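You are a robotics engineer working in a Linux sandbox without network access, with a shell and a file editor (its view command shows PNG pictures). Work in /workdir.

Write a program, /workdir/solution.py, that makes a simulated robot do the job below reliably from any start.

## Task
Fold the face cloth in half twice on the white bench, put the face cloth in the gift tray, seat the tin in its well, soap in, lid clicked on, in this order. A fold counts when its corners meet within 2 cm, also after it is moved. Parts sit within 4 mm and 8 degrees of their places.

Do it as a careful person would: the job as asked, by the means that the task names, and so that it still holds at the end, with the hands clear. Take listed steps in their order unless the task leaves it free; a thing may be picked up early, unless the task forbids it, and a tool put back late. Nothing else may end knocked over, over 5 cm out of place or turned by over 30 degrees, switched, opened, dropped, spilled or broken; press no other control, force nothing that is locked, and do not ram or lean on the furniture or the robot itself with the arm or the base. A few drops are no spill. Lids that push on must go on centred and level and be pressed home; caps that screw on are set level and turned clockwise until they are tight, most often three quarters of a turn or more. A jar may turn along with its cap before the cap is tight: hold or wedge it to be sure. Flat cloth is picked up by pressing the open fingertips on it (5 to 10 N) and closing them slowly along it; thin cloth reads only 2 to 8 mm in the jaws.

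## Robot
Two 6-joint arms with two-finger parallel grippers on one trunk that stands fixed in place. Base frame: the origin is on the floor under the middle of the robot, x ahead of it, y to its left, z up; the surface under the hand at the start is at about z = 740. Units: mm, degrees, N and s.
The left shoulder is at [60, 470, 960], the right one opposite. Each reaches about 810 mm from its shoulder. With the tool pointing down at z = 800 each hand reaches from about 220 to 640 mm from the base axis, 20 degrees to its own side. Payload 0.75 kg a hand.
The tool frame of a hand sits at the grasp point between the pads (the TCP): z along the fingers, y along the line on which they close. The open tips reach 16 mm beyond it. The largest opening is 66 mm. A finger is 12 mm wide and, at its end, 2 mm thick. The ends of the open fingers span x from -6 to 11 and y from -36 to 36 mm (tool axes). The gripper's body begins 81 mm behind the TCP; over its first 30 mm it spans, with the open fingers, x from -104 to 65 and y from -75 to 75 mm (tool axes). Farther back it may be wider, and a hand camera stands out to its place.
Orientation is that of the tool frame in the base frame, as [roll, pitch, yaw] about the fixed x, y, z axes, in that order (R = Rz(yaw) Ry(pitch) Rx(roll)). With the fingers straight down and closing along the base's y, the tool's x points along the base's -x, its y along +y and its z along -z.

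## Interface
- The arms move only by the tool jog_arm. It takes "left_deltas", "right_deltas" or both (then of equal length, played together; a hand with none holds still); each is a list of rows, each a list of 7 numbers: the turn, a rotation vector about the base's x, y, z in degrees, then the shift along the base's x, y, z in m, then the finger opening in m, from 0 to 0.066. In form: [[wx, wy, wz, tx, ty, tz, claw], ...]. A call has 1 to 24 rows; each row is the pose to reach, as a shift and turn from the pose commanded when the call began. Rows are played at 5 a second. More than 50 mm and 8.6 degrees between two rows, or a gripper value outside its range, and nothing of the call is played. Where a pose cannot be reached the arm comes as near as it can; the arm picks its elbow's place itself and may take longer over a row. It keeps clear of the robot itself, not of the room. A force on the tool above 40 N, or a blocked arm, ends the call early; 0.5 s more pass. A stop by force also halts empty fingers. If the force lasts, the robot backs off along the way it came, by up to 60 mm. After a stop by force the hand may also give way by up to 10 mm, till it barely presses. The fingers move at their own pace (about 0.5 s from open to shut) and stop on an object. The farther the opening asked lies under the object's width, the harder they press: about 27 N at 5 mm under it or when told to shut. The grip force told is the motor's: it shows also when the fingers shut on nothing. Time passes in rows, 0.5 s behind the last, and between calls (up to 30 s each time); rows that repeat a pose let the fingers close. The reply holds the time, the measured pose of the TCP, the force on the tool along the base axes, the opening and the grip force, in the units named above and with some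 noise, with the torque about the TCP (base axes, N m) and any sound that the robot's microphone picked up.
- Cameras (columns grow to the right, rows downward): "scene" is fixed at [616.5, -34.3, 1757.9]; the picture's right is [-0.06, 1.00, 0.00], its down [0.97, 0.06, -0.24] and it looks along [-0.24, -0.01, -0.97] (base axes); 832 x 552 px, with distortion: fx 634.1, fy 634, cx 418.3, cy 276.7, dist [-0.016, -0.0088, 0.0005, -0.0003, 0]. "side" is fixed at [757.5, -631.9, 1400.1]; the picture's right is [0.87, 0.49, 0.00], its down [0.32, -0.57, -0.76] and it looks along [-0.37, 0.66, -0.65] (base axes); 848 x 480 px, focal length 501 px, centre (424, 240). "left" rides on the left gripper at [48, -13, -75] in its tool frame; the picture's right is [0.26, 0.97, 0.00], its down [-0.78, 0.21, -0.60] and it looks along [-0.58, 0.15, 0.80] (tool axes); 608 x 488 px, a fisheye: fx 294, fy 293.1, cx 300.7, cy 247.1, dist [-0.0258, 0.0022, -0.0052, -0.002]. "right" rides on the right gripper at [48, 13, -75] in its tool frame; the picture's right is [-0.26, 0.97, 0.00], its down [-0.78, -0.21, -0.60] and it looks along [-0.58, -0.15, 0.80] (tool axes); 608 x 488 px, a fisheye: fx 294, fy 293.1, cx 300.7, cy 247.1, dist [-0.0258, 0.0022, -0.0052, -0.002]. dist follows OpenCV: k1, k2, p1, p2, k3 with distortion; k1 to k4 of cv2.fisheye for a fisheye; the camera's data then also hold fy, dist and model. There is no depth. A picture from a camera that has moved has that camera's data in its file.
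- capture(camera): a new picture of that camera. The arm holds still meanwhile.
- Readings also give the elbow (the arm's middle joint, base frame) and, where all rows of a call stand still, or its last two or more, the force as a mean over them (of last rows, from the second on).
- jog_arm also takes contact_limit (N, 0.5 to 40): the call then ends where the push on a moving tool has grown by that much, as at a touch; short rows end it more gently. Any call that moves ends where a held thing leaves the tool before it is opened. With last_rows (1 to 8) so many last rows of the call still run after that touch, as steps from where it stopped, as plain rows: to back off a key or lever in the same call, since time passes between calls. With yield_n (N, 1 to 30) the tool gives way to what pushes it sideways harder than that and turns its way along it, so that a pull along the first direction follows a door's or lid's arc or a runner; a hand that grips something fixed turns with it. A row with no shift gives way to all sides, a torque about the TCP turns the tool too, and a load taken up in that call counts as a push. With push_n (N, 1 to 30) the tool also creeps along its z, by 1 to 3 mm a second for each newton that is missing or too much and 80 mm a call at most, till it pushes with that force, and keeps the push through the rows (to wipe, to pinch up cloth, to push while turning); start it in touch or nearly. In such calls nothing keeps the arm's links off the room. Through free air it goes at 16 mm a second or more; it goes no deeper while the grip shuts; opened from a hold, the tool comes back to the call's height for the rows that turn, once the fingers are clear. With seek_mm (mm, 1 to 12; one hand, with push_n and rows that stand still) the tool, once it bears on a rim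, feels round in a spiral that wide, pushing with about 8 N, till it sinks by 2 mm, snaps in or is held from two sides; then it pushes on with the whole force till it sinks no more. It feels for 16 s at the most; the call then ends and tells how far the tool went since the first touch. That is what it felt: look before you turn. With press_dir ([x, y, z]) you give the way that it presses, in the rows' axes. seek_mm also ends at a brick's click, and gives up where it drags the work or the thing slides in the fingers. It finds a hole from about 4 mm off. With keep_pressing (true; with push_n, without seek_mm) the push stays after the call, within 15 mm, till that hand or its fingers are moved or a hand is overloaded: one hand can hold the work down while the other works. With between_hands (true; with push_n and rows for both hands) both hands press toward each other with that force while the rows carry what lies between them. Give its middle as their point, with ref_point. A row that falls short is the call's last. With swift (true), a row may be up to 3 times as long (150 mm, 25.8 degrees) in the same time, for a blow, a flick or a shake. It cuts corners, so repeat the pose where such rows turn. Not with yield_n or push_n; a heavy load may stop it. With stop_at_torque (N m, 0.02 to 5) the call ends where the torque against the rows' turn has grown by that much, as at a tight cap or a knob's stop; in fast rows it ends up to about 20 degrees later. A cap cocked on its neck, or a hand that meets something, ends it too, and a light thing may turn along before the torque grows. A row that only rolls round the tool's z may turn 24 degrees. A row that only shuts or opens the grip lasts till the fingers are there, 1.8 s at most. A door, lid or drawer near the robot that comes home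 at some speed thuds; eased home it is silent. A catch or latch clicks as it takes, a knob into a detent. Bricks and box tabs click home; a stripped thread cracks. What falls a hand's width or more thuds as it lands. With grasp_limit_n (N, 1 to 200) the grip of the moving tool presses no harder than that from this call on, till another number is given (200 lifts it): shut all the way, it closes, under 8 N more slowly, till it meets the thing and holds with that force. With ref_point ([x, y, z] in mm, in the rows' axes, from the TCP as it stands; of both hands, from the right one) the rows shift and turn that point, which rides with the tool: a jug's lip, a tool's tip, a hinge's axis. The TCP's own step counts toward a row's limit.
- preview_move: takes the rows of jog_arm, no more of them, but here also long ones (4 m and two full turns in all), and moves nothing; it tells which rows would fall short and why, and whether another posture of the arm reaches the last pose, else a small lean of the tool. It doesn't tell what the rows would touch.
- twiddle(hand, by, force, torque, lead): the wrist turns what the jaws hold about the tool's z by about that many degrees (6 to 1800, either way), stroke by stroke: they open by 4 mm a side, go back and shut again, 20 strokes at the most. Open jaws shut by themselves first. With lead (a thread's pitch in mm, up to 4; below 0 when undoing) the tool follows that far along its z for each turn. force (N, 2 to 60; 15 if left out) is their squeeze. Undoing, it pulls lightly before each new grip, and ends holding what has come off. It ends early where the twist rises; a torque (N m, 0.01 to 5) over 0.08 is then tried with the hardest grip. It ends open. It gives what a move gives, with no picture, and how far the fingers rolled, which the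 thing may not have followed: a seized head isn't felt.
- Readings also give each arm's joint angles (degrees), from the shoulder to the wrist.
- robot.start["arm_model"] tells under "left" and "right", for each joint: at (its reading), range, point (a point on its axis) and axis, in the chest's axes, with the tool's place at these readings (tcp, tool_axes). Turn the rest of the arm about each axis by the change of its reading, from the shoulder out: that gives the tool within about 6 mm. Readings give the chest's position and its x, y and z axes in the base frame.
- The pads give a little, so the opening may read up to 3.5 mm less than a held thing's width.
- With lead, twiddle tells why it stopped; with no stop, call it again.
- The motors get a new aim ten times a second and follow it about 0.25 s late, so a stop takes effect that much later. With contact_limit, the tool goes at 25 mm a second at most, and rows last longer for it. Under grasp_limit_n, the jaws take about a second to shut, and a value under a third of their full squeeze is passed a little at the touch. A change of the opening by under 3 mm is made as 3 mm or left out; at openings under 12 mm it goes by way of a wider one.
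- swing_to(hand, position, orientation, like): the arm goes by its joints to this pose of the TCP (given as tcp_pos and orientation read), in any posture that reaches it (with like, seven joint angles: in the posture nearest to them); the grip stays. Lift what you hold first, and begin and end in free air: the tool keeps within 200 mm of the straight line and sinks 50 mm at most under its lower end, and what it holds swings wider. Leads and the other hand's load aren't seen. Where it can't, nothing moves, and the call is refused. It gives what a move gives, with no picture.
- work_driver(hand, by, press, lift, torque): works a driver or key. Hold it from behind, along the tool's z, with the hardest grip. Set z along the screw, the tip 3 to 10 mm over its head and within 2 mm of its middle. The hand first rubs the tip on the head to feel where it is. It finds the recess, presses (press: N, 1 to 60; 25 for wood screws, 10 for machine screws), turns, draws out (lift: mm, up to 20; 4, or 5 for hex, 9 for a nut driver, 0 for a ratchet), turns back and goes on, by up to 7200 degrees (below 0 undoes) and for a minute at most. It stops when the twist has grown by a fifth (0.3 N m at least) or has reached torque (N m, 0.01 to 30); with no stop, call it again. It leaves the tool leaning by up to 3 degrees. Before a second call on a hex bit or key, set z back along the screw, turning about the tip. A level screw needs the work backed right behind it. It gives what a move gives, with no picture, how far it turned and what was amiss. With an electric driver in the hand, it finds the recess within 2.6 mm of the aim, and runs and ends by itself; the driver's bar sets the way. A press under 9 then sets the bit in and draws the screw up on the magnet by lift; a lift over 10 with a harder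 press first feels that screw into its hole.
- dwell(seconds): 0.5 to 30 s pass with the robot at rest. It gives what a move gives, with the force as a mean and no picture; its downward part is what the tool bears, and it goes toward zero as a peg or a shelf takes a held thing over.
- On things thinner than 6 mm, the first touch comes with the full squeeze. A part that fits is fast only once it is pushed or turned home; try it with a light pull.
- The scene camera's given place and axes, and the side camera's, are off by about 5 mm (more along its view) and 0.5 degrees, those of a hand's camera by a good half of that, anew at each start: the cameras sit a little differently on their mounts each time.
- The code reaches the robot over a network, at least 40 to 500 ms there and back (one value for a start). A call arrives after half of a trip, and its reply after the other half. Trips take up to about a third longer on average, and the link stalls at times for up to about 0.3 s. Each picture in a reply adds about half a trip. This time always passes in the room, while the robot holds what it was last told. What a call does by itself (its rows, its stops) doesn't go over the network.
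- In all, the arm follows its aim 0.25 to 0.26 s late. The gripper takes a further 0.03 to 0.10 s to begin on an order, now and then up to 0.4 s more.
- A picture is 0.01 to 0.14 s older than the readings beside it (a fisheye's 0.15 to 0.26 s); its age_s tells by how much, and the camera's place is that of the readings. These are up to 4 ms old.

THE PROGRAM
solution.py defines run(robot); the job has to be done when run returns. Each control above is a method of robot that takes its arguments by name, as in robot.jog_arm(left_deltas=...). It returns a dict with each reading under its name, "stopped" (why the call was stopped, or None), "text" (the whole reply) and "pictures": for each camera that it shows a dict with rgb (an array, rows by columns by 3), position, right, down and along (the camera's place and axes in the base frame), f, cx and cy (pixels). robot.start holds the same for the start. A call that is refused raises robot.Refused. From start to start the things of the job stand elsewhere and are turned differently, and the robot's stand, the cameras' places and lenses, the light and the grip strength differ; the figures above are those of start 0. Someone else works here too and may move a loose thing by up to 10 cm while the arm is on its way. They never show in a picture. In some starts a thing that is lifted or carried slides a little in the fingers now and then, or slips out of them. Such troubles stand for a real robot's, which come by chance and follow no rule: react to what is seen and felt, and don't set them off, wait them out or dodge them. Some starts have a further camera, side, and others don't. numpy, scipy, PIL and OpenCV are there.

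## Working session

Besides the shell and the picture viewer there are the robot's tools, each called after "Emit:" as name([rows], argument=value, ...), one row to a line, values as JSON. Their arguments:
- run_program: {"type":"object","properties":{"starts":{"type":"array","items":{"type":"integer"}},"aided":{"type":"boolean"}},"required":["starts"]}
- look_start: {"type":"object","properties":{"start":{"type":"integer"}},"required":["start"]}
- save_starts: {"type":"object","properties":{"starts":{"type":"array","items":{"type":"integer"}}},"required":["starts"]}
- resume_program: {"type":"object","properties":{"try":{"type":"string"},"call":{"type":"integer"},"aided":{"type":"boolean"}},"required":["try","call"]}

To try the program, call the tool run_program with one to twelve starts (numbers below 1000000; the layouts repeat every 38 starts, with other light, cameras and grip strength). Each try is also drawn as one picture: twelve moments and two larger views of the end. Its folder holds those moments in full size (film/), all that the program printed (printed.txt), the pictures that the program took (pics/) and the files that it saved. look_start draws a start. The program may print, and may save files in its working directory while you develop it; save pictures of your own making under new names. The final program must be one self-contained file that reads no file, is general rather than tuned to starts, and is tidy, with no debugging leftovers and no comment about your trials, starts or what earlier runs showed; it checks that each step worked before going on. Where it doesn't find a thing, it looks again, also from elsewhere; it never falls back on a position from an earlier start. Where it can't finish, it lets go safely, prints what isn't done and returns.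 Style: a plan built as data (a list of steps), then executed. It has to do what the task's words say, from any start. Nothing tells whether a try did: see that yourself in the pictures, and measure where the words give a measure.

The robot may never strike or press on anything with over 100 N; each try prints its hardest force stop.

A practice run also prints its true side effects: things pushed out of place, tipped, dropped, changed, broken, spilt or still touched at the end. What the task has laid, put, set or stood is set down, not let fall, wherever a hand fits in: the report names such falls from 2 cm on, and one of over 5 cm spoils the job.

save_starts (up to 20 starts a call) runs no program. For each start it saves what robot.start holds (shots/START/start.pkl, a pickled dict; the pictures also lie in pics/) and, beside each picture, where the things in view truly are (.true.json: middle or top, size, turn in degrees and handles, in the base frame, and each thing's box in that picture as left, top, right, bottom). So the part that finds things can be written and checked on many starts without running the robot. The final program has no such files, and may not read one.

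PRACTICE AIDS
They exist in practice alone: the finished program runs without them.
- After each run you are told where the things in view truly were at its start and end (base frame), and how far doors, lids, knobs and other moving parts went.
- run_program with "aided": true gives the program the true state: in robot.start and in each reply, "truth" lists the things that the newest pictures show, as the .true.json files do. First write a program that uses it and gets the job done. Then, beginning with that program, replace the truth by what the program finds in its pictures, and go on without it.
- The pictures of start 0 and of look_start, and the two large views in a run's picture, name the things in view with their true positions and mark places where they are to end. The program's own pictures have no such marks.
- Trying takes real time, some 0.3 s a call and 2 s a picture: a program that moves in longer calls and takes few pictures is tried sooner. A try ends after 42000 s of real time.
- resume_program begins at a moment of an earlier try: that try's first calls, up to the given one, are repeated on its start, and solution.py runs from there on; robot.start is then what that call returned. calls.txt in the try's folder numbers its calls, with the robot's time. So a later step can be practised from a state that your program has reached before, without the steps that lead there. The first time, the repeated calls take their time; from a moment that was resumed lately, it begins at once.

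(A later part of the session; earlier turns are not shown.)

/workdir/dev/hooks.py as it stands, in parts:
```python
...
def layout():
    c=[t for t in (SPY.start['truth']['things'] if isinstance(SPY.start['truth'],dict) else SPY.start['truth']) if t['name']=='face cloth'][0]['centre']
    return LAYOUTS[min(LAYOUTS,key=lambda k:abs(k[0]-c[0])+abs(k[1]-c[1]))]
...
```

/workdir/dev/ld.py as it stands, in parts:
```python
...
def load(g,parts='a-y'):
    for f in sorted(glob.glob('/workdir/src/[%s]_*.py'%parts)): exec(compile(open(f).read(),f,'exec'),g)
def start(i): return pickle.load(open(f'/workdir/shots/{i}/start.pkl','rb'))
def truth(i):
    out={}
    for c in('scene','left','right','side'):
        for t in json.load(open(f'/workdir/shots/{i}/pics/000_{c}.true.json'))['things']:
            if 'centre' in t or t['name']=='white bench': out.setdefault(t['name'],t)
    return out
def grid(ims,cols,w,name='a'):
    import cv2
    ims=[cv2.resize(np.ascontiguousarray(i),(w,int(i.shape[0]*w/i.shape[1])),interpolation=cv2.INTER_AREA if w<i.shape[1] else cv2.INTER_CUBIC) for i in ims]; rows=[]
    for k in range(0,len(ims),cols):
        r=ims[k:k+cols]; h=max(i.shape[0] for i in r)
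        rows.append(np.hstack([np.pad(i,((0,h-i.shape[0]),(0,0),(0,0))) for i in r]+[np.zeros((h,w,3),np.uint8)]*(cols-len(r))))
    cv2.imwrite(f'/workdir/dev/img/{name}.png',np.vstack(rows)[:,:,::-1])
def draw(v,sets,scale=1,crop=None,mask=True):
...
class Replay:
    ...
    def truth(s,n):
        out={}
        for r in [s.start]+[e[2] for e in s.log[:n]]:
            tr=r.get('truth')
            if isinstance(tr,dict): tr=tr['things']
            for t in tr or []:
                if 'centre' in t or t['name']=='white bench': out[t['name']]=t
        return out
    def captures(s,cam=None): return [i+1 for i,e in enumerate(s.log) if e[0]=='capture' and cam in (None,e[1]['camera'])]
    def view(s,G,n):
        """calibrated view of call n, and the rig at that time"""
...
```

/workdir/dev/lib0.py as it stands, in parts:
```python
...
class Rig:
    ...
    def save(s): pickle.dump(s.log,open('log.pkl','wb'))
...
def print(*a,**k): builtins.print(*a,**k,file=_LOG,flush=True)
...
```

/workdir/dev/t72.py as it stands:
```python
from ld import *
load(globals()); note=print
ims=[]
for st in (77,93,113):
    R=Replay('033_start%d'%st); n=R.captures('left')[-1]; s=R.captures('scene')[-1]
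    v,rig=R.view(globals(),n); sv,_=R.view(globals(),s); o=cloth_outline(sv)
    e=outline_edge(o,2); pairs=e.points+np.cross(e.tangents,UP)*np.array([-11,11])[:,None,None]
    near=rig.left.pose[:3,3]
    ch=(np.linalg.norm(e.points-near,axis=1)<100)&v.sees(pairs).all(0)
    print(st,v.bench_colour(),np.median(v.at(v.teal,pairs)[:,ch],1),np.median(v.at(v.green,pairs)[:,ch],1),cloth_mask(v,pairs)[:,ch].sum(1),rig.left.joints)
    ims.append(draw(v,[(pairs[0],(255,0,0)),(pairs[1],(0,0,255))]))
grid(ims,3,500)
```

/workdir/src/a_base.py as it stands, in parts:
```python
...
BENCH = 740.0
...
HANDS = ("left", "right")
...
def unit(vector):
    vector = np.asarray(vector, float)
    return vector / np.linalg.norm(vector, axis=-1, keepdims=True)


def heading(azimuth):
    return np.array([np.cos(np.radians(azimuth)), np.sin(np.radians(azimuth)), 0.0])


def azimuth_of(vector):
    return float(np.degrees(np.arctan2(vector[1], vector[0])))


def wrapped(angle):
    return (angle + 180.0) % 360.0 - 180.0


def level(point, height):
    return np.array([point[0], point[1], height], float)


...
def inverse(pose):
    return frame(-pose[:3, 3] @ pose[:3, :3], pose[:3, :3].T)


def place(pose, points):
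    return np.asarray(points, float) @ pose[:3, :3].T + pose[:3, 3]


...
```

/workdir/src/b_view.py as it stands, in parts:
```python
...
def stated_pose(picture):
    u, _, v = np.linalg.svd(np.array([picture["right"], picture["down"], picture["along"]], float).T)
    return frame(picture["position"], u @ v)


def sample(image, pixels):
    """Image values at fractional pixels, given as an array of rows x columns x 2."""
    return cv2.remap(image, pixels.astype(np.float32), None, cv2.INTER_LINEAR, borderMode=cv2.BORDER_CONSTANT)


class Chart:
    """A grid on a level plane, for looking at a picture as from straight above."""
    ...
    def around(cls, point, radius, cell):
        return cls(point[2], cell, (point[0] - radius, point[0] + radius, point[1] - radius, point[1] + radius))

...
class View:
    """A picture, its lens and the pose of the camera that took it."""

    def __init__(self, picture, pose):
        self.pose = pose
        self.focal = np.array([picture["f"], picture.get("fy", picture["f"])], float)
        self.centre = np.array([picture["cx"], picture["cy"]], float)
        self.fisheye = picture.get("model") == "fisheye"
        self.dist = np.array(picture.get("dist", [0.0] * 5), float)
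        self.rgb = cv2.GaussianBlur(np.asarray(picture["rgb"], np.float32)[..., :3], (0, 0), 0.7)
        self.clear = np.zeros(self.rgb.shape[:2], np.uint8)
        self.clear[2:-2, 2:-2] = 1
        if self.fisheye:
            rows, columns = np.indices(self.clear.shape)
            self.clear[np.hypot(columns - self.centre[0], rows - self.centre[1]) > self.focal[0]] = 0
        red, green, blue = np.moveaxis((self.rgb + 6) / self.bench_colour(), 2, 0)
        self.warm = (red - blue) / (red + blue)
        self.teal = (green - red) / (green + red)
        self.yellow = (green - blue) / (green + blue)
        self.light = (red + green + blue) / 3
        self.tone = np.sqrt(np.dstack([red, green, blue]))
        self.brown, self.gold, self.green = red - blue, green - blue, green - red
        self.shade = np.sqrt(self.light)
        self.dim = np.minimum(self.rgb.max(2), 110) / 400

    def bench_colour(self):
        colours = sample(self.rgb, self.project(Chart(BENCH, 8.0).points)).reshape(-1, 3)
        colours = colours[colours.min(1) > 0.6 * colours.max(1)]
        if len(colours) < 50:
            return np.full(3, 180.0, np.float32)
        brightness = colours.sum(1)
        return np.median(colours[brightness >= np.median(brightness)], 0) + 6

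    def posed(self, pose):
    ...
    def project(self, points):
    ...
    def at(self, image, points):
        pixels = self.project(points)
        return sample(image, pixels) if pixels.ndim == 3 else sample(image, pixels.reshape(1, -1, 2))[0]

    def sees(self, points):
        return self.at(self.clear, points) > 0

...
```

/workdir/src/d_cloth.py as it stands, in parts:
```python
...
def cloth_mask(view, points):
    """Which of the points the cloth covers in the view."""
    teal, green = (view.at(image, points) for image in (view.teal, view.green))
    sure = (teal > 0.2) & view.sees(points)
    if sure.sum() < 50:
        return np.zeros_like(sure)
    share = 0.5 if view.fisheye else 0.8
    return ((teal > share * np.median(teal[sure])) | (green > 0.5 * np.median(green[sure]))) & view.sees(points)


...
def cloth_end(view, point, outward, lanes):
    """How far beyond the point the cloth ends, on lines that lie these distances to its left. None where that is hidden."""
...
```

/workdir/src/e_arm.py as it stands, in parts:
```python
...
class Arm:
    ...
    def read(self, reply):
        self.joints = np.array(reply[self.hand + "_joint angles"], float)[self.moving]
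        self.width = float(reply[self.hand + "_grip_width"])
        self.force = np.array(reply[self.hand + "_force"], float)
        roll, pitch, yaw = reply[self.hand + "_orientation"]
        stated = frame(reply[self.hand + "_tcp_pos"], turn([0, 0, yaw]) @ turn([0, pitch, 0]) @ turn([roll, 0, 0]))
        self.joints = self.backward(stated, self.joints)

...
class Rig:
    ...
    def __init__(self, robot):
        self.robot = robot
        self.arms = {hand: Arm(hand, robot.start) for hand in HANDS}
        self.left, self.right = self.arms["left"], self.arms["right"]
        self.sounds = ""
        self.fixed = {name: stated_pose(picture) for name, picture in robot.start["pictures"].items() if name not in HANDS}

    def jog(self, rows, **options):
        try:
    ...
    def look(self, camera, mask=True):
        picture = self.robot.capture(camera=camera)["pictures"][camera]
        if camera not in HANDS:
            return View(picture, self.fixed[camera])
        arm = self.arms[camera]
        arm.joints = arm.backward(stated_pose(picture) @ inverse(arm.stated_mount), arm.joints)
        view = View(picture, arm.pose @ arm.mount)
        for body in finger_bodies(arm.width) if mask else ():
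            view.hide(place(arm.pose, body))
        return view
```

```bash
cd /workdir; python3 - <<'E'
import re
p='src/b_view.py'; s=open(p).read()
s=s.replace('''    """A picture, its lens and the pose of the camera that took it."""

    def __init__(self, picture, pose):''','''    """A picture, its lens and the pose of the camera that took it. white is how that camera tends to see the bench."""

    def __init__(self, picture, pose, white=None):''')
s=s.replace('''        red, green, blue = np.moveaxis((self.rgb + 6) / self.bench_colour(), 2, 0)
''','''        self.white = self.bench_colour(white)
        red, green, blue = np.moveaxis((self.rgb + 6) / self.white, 2, 0)
''')
s=s.replace('''    def bench_colour(self):
        colours = sample(self.rgb, self.project(Chart(BENCH, 8.0).points)).reshape(-1, 3)
        colours = colours[colours.min(1) > 0.6 * colours.max(1)]
        if len(colours) < 50:
            return np.full(3, 180.0, np.float32)
        brightness = colours.sum(1)
        return np.median(colours[brightness >= np.median(brightness)], 0) + 6
''','''    def bench_colour(self, white):
        usual, purity = (np.full(3, 180.0, np.float32), 0.6) if white is None else (white, 0.88)
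        colours = sample(self.rgb, self.project(Chart(BENCH, 8.0).points)).reshape(-1, 3) + 6
        shares = colours / usual
        colours = colours[shares.min(1) > np.maximum(purity * shares.max(1), 0.45)]
        if len(colours) < 50:
            return usual
        brightness = colours.sum(1)
        return np.median(colours[brightness >= np.median(brightness)], 0)
''')
open(p,'w').write(s)
p='src/e_arm.py'; s=open(p).read()
s=s.replace('''        self.fixed = {name: stated_pose(picture) for name, picture in robot.start["pictures"].items() if name not in HANDS}
''','''        self.fixed = {name: stated_pose(picture) for name, picture in robot.start["pictures"].items() if name not in HANDS}
        self.whites = {name: View(picture, stated_pose(picture)).white for name, picture in robot.start["pictures"].items()}
''')
s=s.replace("return View(picture, self.fixed[camera])","return View(picture, self.fixed[camera], self.whites[camera])")
s=s.replace("view = View(picture, arm.pose @ arm.mount)","view = View(picture, arm.pose @ arm.mount, self.whites[camera])")
open(p,'w').write(s)
E
cat > dev/t73.py <<'E'
from ld import *
load(globals()); note=lambda *a:None
for run in sorted(glob.glob('runs/033_*'))+sorted(glob.glob('runs/028_*'))[:4]:
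    R=Replay(run[5:]); out=[]
    for n in R.captures():
        cam=R.log[n-1][1]['camera']
        v,rig=R.view(globals(),n); b=v.white
        out.append((cam,np.log(b[1]/b[0]),np.log(b[2]/b[0]),b.mean()))
    print(run[5:],end=' ')
    for cam in ('left','right'):
        a=np.array([o[1:] for o in out if o[0]==cam]); b=rig.whites[cam]
        print(cam[0],np.log(b[1:]/b[0]),int(b.mean()),a[:,:2].min(0),a[:,:2].max(0),int(a[:,2].min()),int(a[:,2].max()),end=' ')
    print()
E
python3 dev/t73.py; sed -i 's/v.bench_colour()/v.white/' dev/t72.py; python3 dev/t72.py; ls shots | wc -l
```

```text
033_start105 l [-0.03 -0.09] 182 [-0.03 -0.09] [-0.02 -0.08] 172 209 r [-0.13 -0.26] 204 [-0.13 -0.26] [-0.13 -0.26] 174 208 
033_start109 l [-0.   -0.01] 170 [-0.01 -0.03] [-0.   -0.01] 163 208 r [-0.03 -0.05] 206 [-0.03 -0.05] [-0.02 -0.03] 169 196 
033_start111 l [0.03 0.06] 223 [0.03 0.06] [0.04 0.06] 199 239 r [0.01 0.02] 258 [0.02 0.03] [0.02 0.03] 200 245 
033_start112 l [-0.03 -0.04] 212 [-0.03 -0.04] [-0.02 -0.03] 198 237 r [-0.03 -0.05] 187 [-0.03 -0.05] [-0.03 -0.05] 159 183 
033_start113 l [ 0.   -0.02] 205 [-0.   -0.02] [ 0.   -0.01] 185 206 r [0.01 0.01] 230 [0.01 0.01] [0.01 0.01] 190 219 
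033_start77 l [-0.09 -0.13] 163 [-0.11 -0.18] [-0.1  -0.17] 175 222 r [-0.02 -0.06] 229 [-0.04 -0.09] [-0.03 -0.08] 184 199 
033_start82 l [-0.04 -0.06] 192 [-0.04 -0.06] [-0.03 -0.05] 181 231 r [-0.05 -0.1 ] 207 [-0.05 -0.1 ] [-0.05 -0.1 ] 198 211 
033_start83 l [0.02 0.06] 190 [0.01 0.04] [0.03 0.07] 182 212 r [-0.01  0.02] 194 [-0.01  0.01] [-0.01  0.02] 182 207 
033_start90 l [0.02 0.  ] 207 [0.02 0.  ] [0.02 0.01] 184 208 r [-0.   -0.03] 246 [-0.01 -0.04] [-0.01 -0.03] 196 224 
033_start93 l [0.04 0.07] 162 [0.04 0.07] [0.04 0.07] 154 173 r [0.04 0.07] 198 [0.04 0.08] [0.04 0.08] 163 174 
033_start94 l [-0.04 -0.04] 191 [-0.01  0.01] [0.   0.02] 176 227 r [-0.07 -0.11] 212 [-0.08 -0.14] [-0.06 -0.11] 173 197 
033_start96 l [-0.07 -0.12] 180 [-0.07 -0.13] [-0.06 -0.09] 175 221 r [-0.04 -0.06] 221 [-0.05 -0.08] [-0.04 -0.06] 181 210 
028_start102 l [-0.03 -0.04] 170 [-0.03 -0.04] [-0.03 -0.04] 159 196 r [0.01 0.02] 170 [0.01 0.02] [0.02 0.02] 147 162 
028_start107 l [0.01 0.06] 195 [0.01 0.06] [0.01 0.07] 178 216 r [0.02 0.05] 211 [0.02 0.05] [0.02 0.06] 180 199 
028_start76 l [-0.  0.] 181 [-0.01 -0.01] [0. 0.] 163 218 r [-0.01 -0.02] 191 [-0.01 -0.02] [-0.   -0.02] 165 183 
028_start78 l [ 0.01 -0.01] 182 [ 0.01 -0.02] [ 0.01 -0.01] 154 209 r [0.02 0.03] 166 [0.02 0.03] [0.02 0.03] 150 168 
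77 [230.06 207.12 192.63] [0.23 0.01] [0.21 0.01] [98  0] [66.55 63.22 43.8  -2.5  48.6  -7.77]
93 [165.69 172.77 178.21] [0.19 0.  ] [0.17 0.01] [0 0] [ 71.62  66.04  42.05 -11.76  40.53   6.08]
113 [186.11 186.41 183.49] [0.22 0.  ] [0.19 0.  ] [106   0] [ 59.06  63.74  43.85  13.1   45.42 -40.82]
98
```

```bash
cd /workdir; sed -i 's/sure = (teal > 0.2) & view.sees(points)/sure = (teal > 0.12) \& view.sees(points)/' src/d_cloth.py; python3 dev/t72.py; cat > dev/t77.py <<'E'
from ld import *
import os
load(globals()); note=lambda *a:None
rows=[]
for i in sorted(map(int,os.listdir('shots'))):
    s=start(i); t=truth(i); c=np.array(t['face cloth']['centre'],float)
    for cam in('scene','left','right'):
        v=View(s['pictures'][cam],stated_pose(s['pictures'][cam]))
        pts=Chart(BENCH,8.0,(400,750,-300,400)).points; col=(v.at(v.rgb,pts)+6)[v.sees(pts)]; col=col[col.min(1)>0.7*col.max(1)]; col=col[col.sum(1)>np.percentile(col.sum(1),60)]; b=np.median(col,0)
        P_=Chart.around(level(c,743),110,4).points; tl=v.at(v.teal,P_)[v.sees(P_)]; tl=tl[tl>0.08]
        rows.append((i,'slr'.index(cam[0]),np.abs(np.log(b/v.white)-np.log(b/v.white).mean()).max(),np.log(b/v.white).mean(),np.median(tl) if len(tl) else np.nan))
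r=np.array(rows)
for k in range(3):
    a=r[r[:,1]==k]; print(k,'chroma err',np.sort(a[:,2])[-4:],'bright',a[:,3].min(),a[:,3].max(),'teal',np.nanpercentile(a[:,4],[0,5,50,100]))
E
python3 dev/t77.py
```

```text
77 [230.06 207.12 192.63] [0.23 0.01] [0.21 0.01] [98  0] [66.55 63.22 43.8  -2.5  48.6  -7.77]
93 [165.69 172.77 178.21] [0.19 0.  ] [0.17 0.01] [97  0] [ 71.62  66.04  42.05 -11.76  40.53   6.08]
113 [186.11 186.41 183.49] [0.22 0.  ] [0.19 0.  ] [106   0] [ 59.06  63.74  43.85  13.1   45.42 -40.82]
0 chroma err [0.03 0.03 0.05 0.05] bright -0.05825112387537956 0.12452980130910873 teal [0.35 0.37 0.38 0.41]
1 chroma err [0.06 0.07 0.09 0.14] bright -1.103988766670227 0.020664583891630173 teal [0.2  0.22 0.25 0.3 ]
2 chroma err [0.02 0.02 0.02 0.02] bright -0.16455091536045074 0.028171682730317116 teal [0.26 0.28 0.32 0.37]
```

```bash
cd /workdir; cat >> dev/t77.py <<'E'
print(r[(r[:,2]>0.045)])
E
python3 dev/t77.py | tail -12; cat > dev/t78.py <<'E'
from ld import *
load(globals()); note=lambda *a:None
I=lambda a:' '.join('%3d'%round(x) for x in np.ravel(a))
out=[];ims=[]
for rn in sys.argv[1].split(','):
  for run in sorted(glob.glob('runs/%s_*'%rn),key=lambda r:int(r.split('start')[1])):
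    R=Replay(run[5:]); pr=R.d['extra'].get('probe',[]); g={}
    for p in pr: g.setdefault(p[0],p)
    if 'fold2' not in g: continue
    cs=g['fold1'][5]; across=unit(cs[3]-cs[2]); ahead=heading(azimuth_of(across)-90)
    n=[n for n in R.captures('right') if g['fold1'][1]<n<g['lift2'][1]][0]; v,rig=R.view(globals(),n)
    c=level(cs[2],BENCH+5)
    ef=cloth_end(v,c,ahead,np.arange(8,40,2)); er=cloth_end(v,c-ahead*40,-across,np.arange(-20,21,2))
    t=g['fold1'][2]
    # tips at the end of the pinch
    k=g['lift2'][1]-1; rig.right.read(R.log[k-1][2]); tp=rig.right.tips; w=rig.right.width
    K=g['fold2'][5]; Ki=inverse(K); e=place(Ki,g['fold2'][2])
    row=[ef,er,(t[2]-c)@ahead,(t[1]-c)@ahead,(t[2]-c)@-across,(tp-c)@ahead,(tp-c)@across,*(e[2]-e[0])[:2],*(e[2]-e[3])[:2]]
    row=[np.nan if x is None else x for x in row]; out.append(row)
    if len(ims)<4: ims.append(draw(v,[(t,(255,0,0)),(c[None],(255,255,0))]))
    if sys.argv[2:]: print(rn,run.split('start')[1],np.array(row).round(1))
np.save('/tmp/hand2.npy',out); grid(ims,4,380); o=np.array(out); print(np.nanmean(o,0),np.nanstd(o,0)); print(np.corrcoef(o[~np.isnan(o).any(1)].T).round(2))
E
python3 dev/t78.py 029,030,031,032,033
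```

```text
0 chroma err [0.03 0.03 0.05 0.05] bright -0.05825112387537956 0.12452980130910873 teal [0.35 0.37 0.38 0.41]
1 chroma err [0.06 0.07 0.09 0.14] bright -1.103988766670227 0.020664583891630173 teal [0.2  0.22 0.25 0.3 ]
2 chroma err [0.02 0.02 0.02 0.02] bright -0.16455091536045074 0.028171682730317116 teal [0.26 0.28 0.32 0.37]
[[  14.      1.      0.06   -0.79    0.25]
 [  26.      1.      0.06   -0.26    0.23]
 [1038.      1.      0.07   -0.38    0.26]
 [1047.      1.      0.14   -0.57    0.23]
 [1066.      1.      0.06   -0.83    0.23]
 [1073.      0.      0.05   -0.02    0.4 ]
 [1085.      1.      0.09   -0.7     0.22]
 [1094.      0.      0.05   -0.02    0.39]]
[  6.85  -0.36   1.78   3.59   0.85 -70.85  22.44   6.58  -2.65  -0.64  -3.56] [1.81 1.25 4.14 3.19 1.24 1.36 1.97 4.39 4.11 5.75 4.35]
[[ 1.    0.14  0.67  0.67  0.12  0.27 -0.2   0.03  0.34  0.08  0.21]
 [ 0.14  1.    0.26  0.07  0.34  0.19 -0.42  0.12  0.38  0.28  0.41]
 [ 0.67  0.26  1.    0.81  0.08  0.32 -0.37  0.26  0.57  0.39  0.49]
 [ 0.67  0.07  0.81  1.    0.17  0.38 -0.19  0.02  0.38  0.06  0.32]
 [ 0.12  0.34  0.08  0.17  1.    0.24 -0.11 -0.03 -0.14 -0.06 -0.06]
 [ 0.27  0.19  0.32  0.38  0.24  1.    0.02  0.2   0.42  0.19  0.25]
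 [-0.2  -0.42 -0.37 -0.19 -0.11  0.02  1.    0.13 -0.23 -0.13 -0.42]
 [ 0.03  0.12  0.26  0.02 -0.03  0.2   0.13  1.    0.46  0.86  0.36]
 [ 0.34  0.38  0.57  0.38 -0.14  0.42 -0.23  0.46  1.    0.48  0.78]
 [ 0.08  0.28  0.39  0.06 -0.06  0.19 -0.13  0.86  0.48  1.    0.58]
 [ 0.21  0.41  0.49  0.32 -0.06  0.25 -0.42  0.36  0.78  0.58  1.  ]]
```

```bash
cd /workdir; cat > dev/t79.py <<'E'
from ld import *
load(globals())
o=np.load('/tmp/hand2.npy'); F=[]
for rn in sys.argv[1].split(','):
  for run in sorted(glob.glob('runs/%s_*'%rn),key=lambda r:int(r.split('start')[1])):
    d=pickle.load(open(run+'/log.pkl','rb')); pr=d['extra'].get('probe',[]); g={}
    for p in pr: g.setdefault(p[0],p)
    if 'fold2' not in g: continue
    cs=g['fold1'][5]; across=unit(cs[3]-cs[2]); ahead=heading(azimuth_of(across)-90); aims=[p for p in pr if p[0]=='aim2']
    e0,e1=aims[0][5][0],aims[-1][5][0]; r=o[len(F)]; tip=g['down2'][3]['right']
    f=dict(ef=r[0],er=r[1],pa=r[5],pc=r[6],sx=(e0-cs[3])@across,sy=(e0-cs[3])@ahead,s2x=(e1-e0)@across,s2y=(e1-e0)@ahead,tx=(tip-e1)@across,ty=(tip-e1)@ahead,tz=tip[2]-740,w=g['down2'][4]['right'],
       L=np.linalg.norm(cs[2]-cs[3]),Ln=np.linalg.norm(cs[0]-cs[1]),b0=np.linalg.norm(cs[0]-cs[3]),b1=np.linalg.norm(cs[1]-cs[2]),az=azimuth_of(ahead),
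       skew=wrapped(azimuth_of(cs[0]-cs[1])-azimuth_of(across)),skr=wrapped(azimuth_of(cs[2]-cs[1])-azimuth_of(ahead)),skl=wrapped(azimuth_of(cs[3]-cs[0])-azimuth_of(ahead)))
    F.append(list(f.values()))
F=np.array(F); names=list(f); Y=o[:,7:]; print(dict(zip(names,zip(F.mean(0).round(1).tolist(),F.std(0).round(1).tolist()))))
Y=np.c_[Y,(Y[:,0]+Y[:,2])/2,(Y[:,1]+Y[:,3])/2]
for k in range(6):
    sel=[]; print(['2-0x','2-0y','2-3x','2-3y','mx','my'][k],'mean %.1f sd %.1f'%(Y[:,k].mean(),Y[:,k].std()))
    for it in range(5):
        def loo(s):
            A=np.c_[np.ones(len(F)),F[:,s]]; H=A@np.linalg.pinv(A); r=(Y[:,k]-H@Y[:,k])/(1.001-np.diag(H)); return r.std()
        j=min((j for j in range(len(names)) if j not in sel),key=lambda j:loo(sel+[j])); sel.append(j)
        A=np.c_[np.ones(len(F)),F[:,sel]]; b=np.linalg.lstsq(A,Y[:,k],rcond=None)[0]; print('  %.2f'%loo(sel),dict(zip([names[j] for j in sel],b[1:].round(2).tolist())))
E
python3 dev/t79.py 029,030,031,032,033
```

```text
{'ef': (6.8, 1.8), 'er': (-0.4, 1.2), 'pa': (-70.9, 1.4), 'pc': (22.4, 2.0), 'sx': (-23.8, 4.1), 'sy': (6.0, 1.7), 's2x': (1.3, 2.2), 's2y': (-0.4, 2.1), 'tx': (-39.7, 1.5), 'ty': (-73.2, 2.6), 'tz': (19.3, 1.1), 'w': (6.3, 0.3), 'L': (308.1, 3.7), 'Ln': (302.1, 1.7), 'b0': (147.5, 2.2), 'b1': (151.4, 1.7), 'az': (0.7, 1.6), 'skew': (-0.8, 0.6), 'skr': (0.8, 1.1), 'skl': (3.2, 1.2)}
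2-0x mean 6.6 sd 4.4
  3.69 {'sx': 0.64}
  3.47 {'sx': 0.53, 's2x': 0.58}
  3.43 {'sx': 0.49, 's2x': 0.65, 'ty': -0.3}
  3.35 {'sx': 0.43, 's2x': 0.68, 'ty': -0.46, 'pa': 0.68}
  3.33 {'sx': 0.4, 's2x': 0.73, 'ty': -0.58, 'pa': 0.67, 'er': 0.65}
2-0y mean -2.7 sd 4.1
  3.85 {'pa': 1.29}
  3.59 {'pa': 1.2, 's2x': 0.64}
  3.39 {'pa': 1.01, 's2x': 0.66, 'er': 1.07}
  3.27 {'pa': 0.8, 's2x': 0.72, 'er': 1.17, 'sy': 0.67}
  3.25 {'pa': 0.79, 's2x': 0.77, 'er': 1.25, 'sy': 0.79, 'w': 2.28}
2-3x mean -0.6 sd 5.8
  4.23 {'L': -1.1}
  4.09 {'L': -1.14, 'ty': -0.5}
  3.91 {'L': -1.21, 'ty': -0.54, 'ef': 0.75}
  3.78 {'L': -1.22, 'ty': -0.53, 'ef': 0.92, 'tz': -1.12}
  3.62 {'L': -1.1, 'ty': -0.57, 'ef': 0.91, 'tz': -1.11, 's2x': 0.5}
2-3y mean -3.6 sd 4.3
  3.95 {'skr': 2.04}
  3.65 {'skr': 2.53, 'sy': 0.96}
  3.33 {'skr': 1.56, 'sy': 1.32, 'skew': 3.47}
  2.84 {'skr': 1.36, 'sy': 1.57, 'skew': 4.4, 'skl': -1.5}
  2.70 {'skr': 0.96, 'sy': 1.4, 'skew': 4.89, 'skl': -1.87, 'ef': 0.64}
mx mean 3.0 sd 4.9
  4.03 {'L': -0.81}
  3.80 {'L': -0.5, 'sx': 0.44}
  3.67 {'L': -0.42, 'sx': 0.39, 's2x': 0.48}
  3.55 {'L': -0.45, 'sx': 0.43, 's2x': 0.46, 'ef': 0.56}
  3.44 {'L': -0.55, 'sx': 0.32, 's2x': 0.54, 'ef': 0.6, 'ty': -0.42}
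my mean -3.1 sd 4.0
  3.73 {'er': 1.35}
  3.46 {'er': 1.37, 's2x': 0.66}
  3.24 {'er': 1.42, 's2x': 0.71, 'sy': 0.71}
  3.15 {'er': 1.42, 's2x': 0.75, 'sy': 0.72, 's2y': 0.35}
  3.10 {'er': 1.09, 's2x': 0.76, 'sy': 0.78, 's2y': 0.34, 'pc': -0.51}
```

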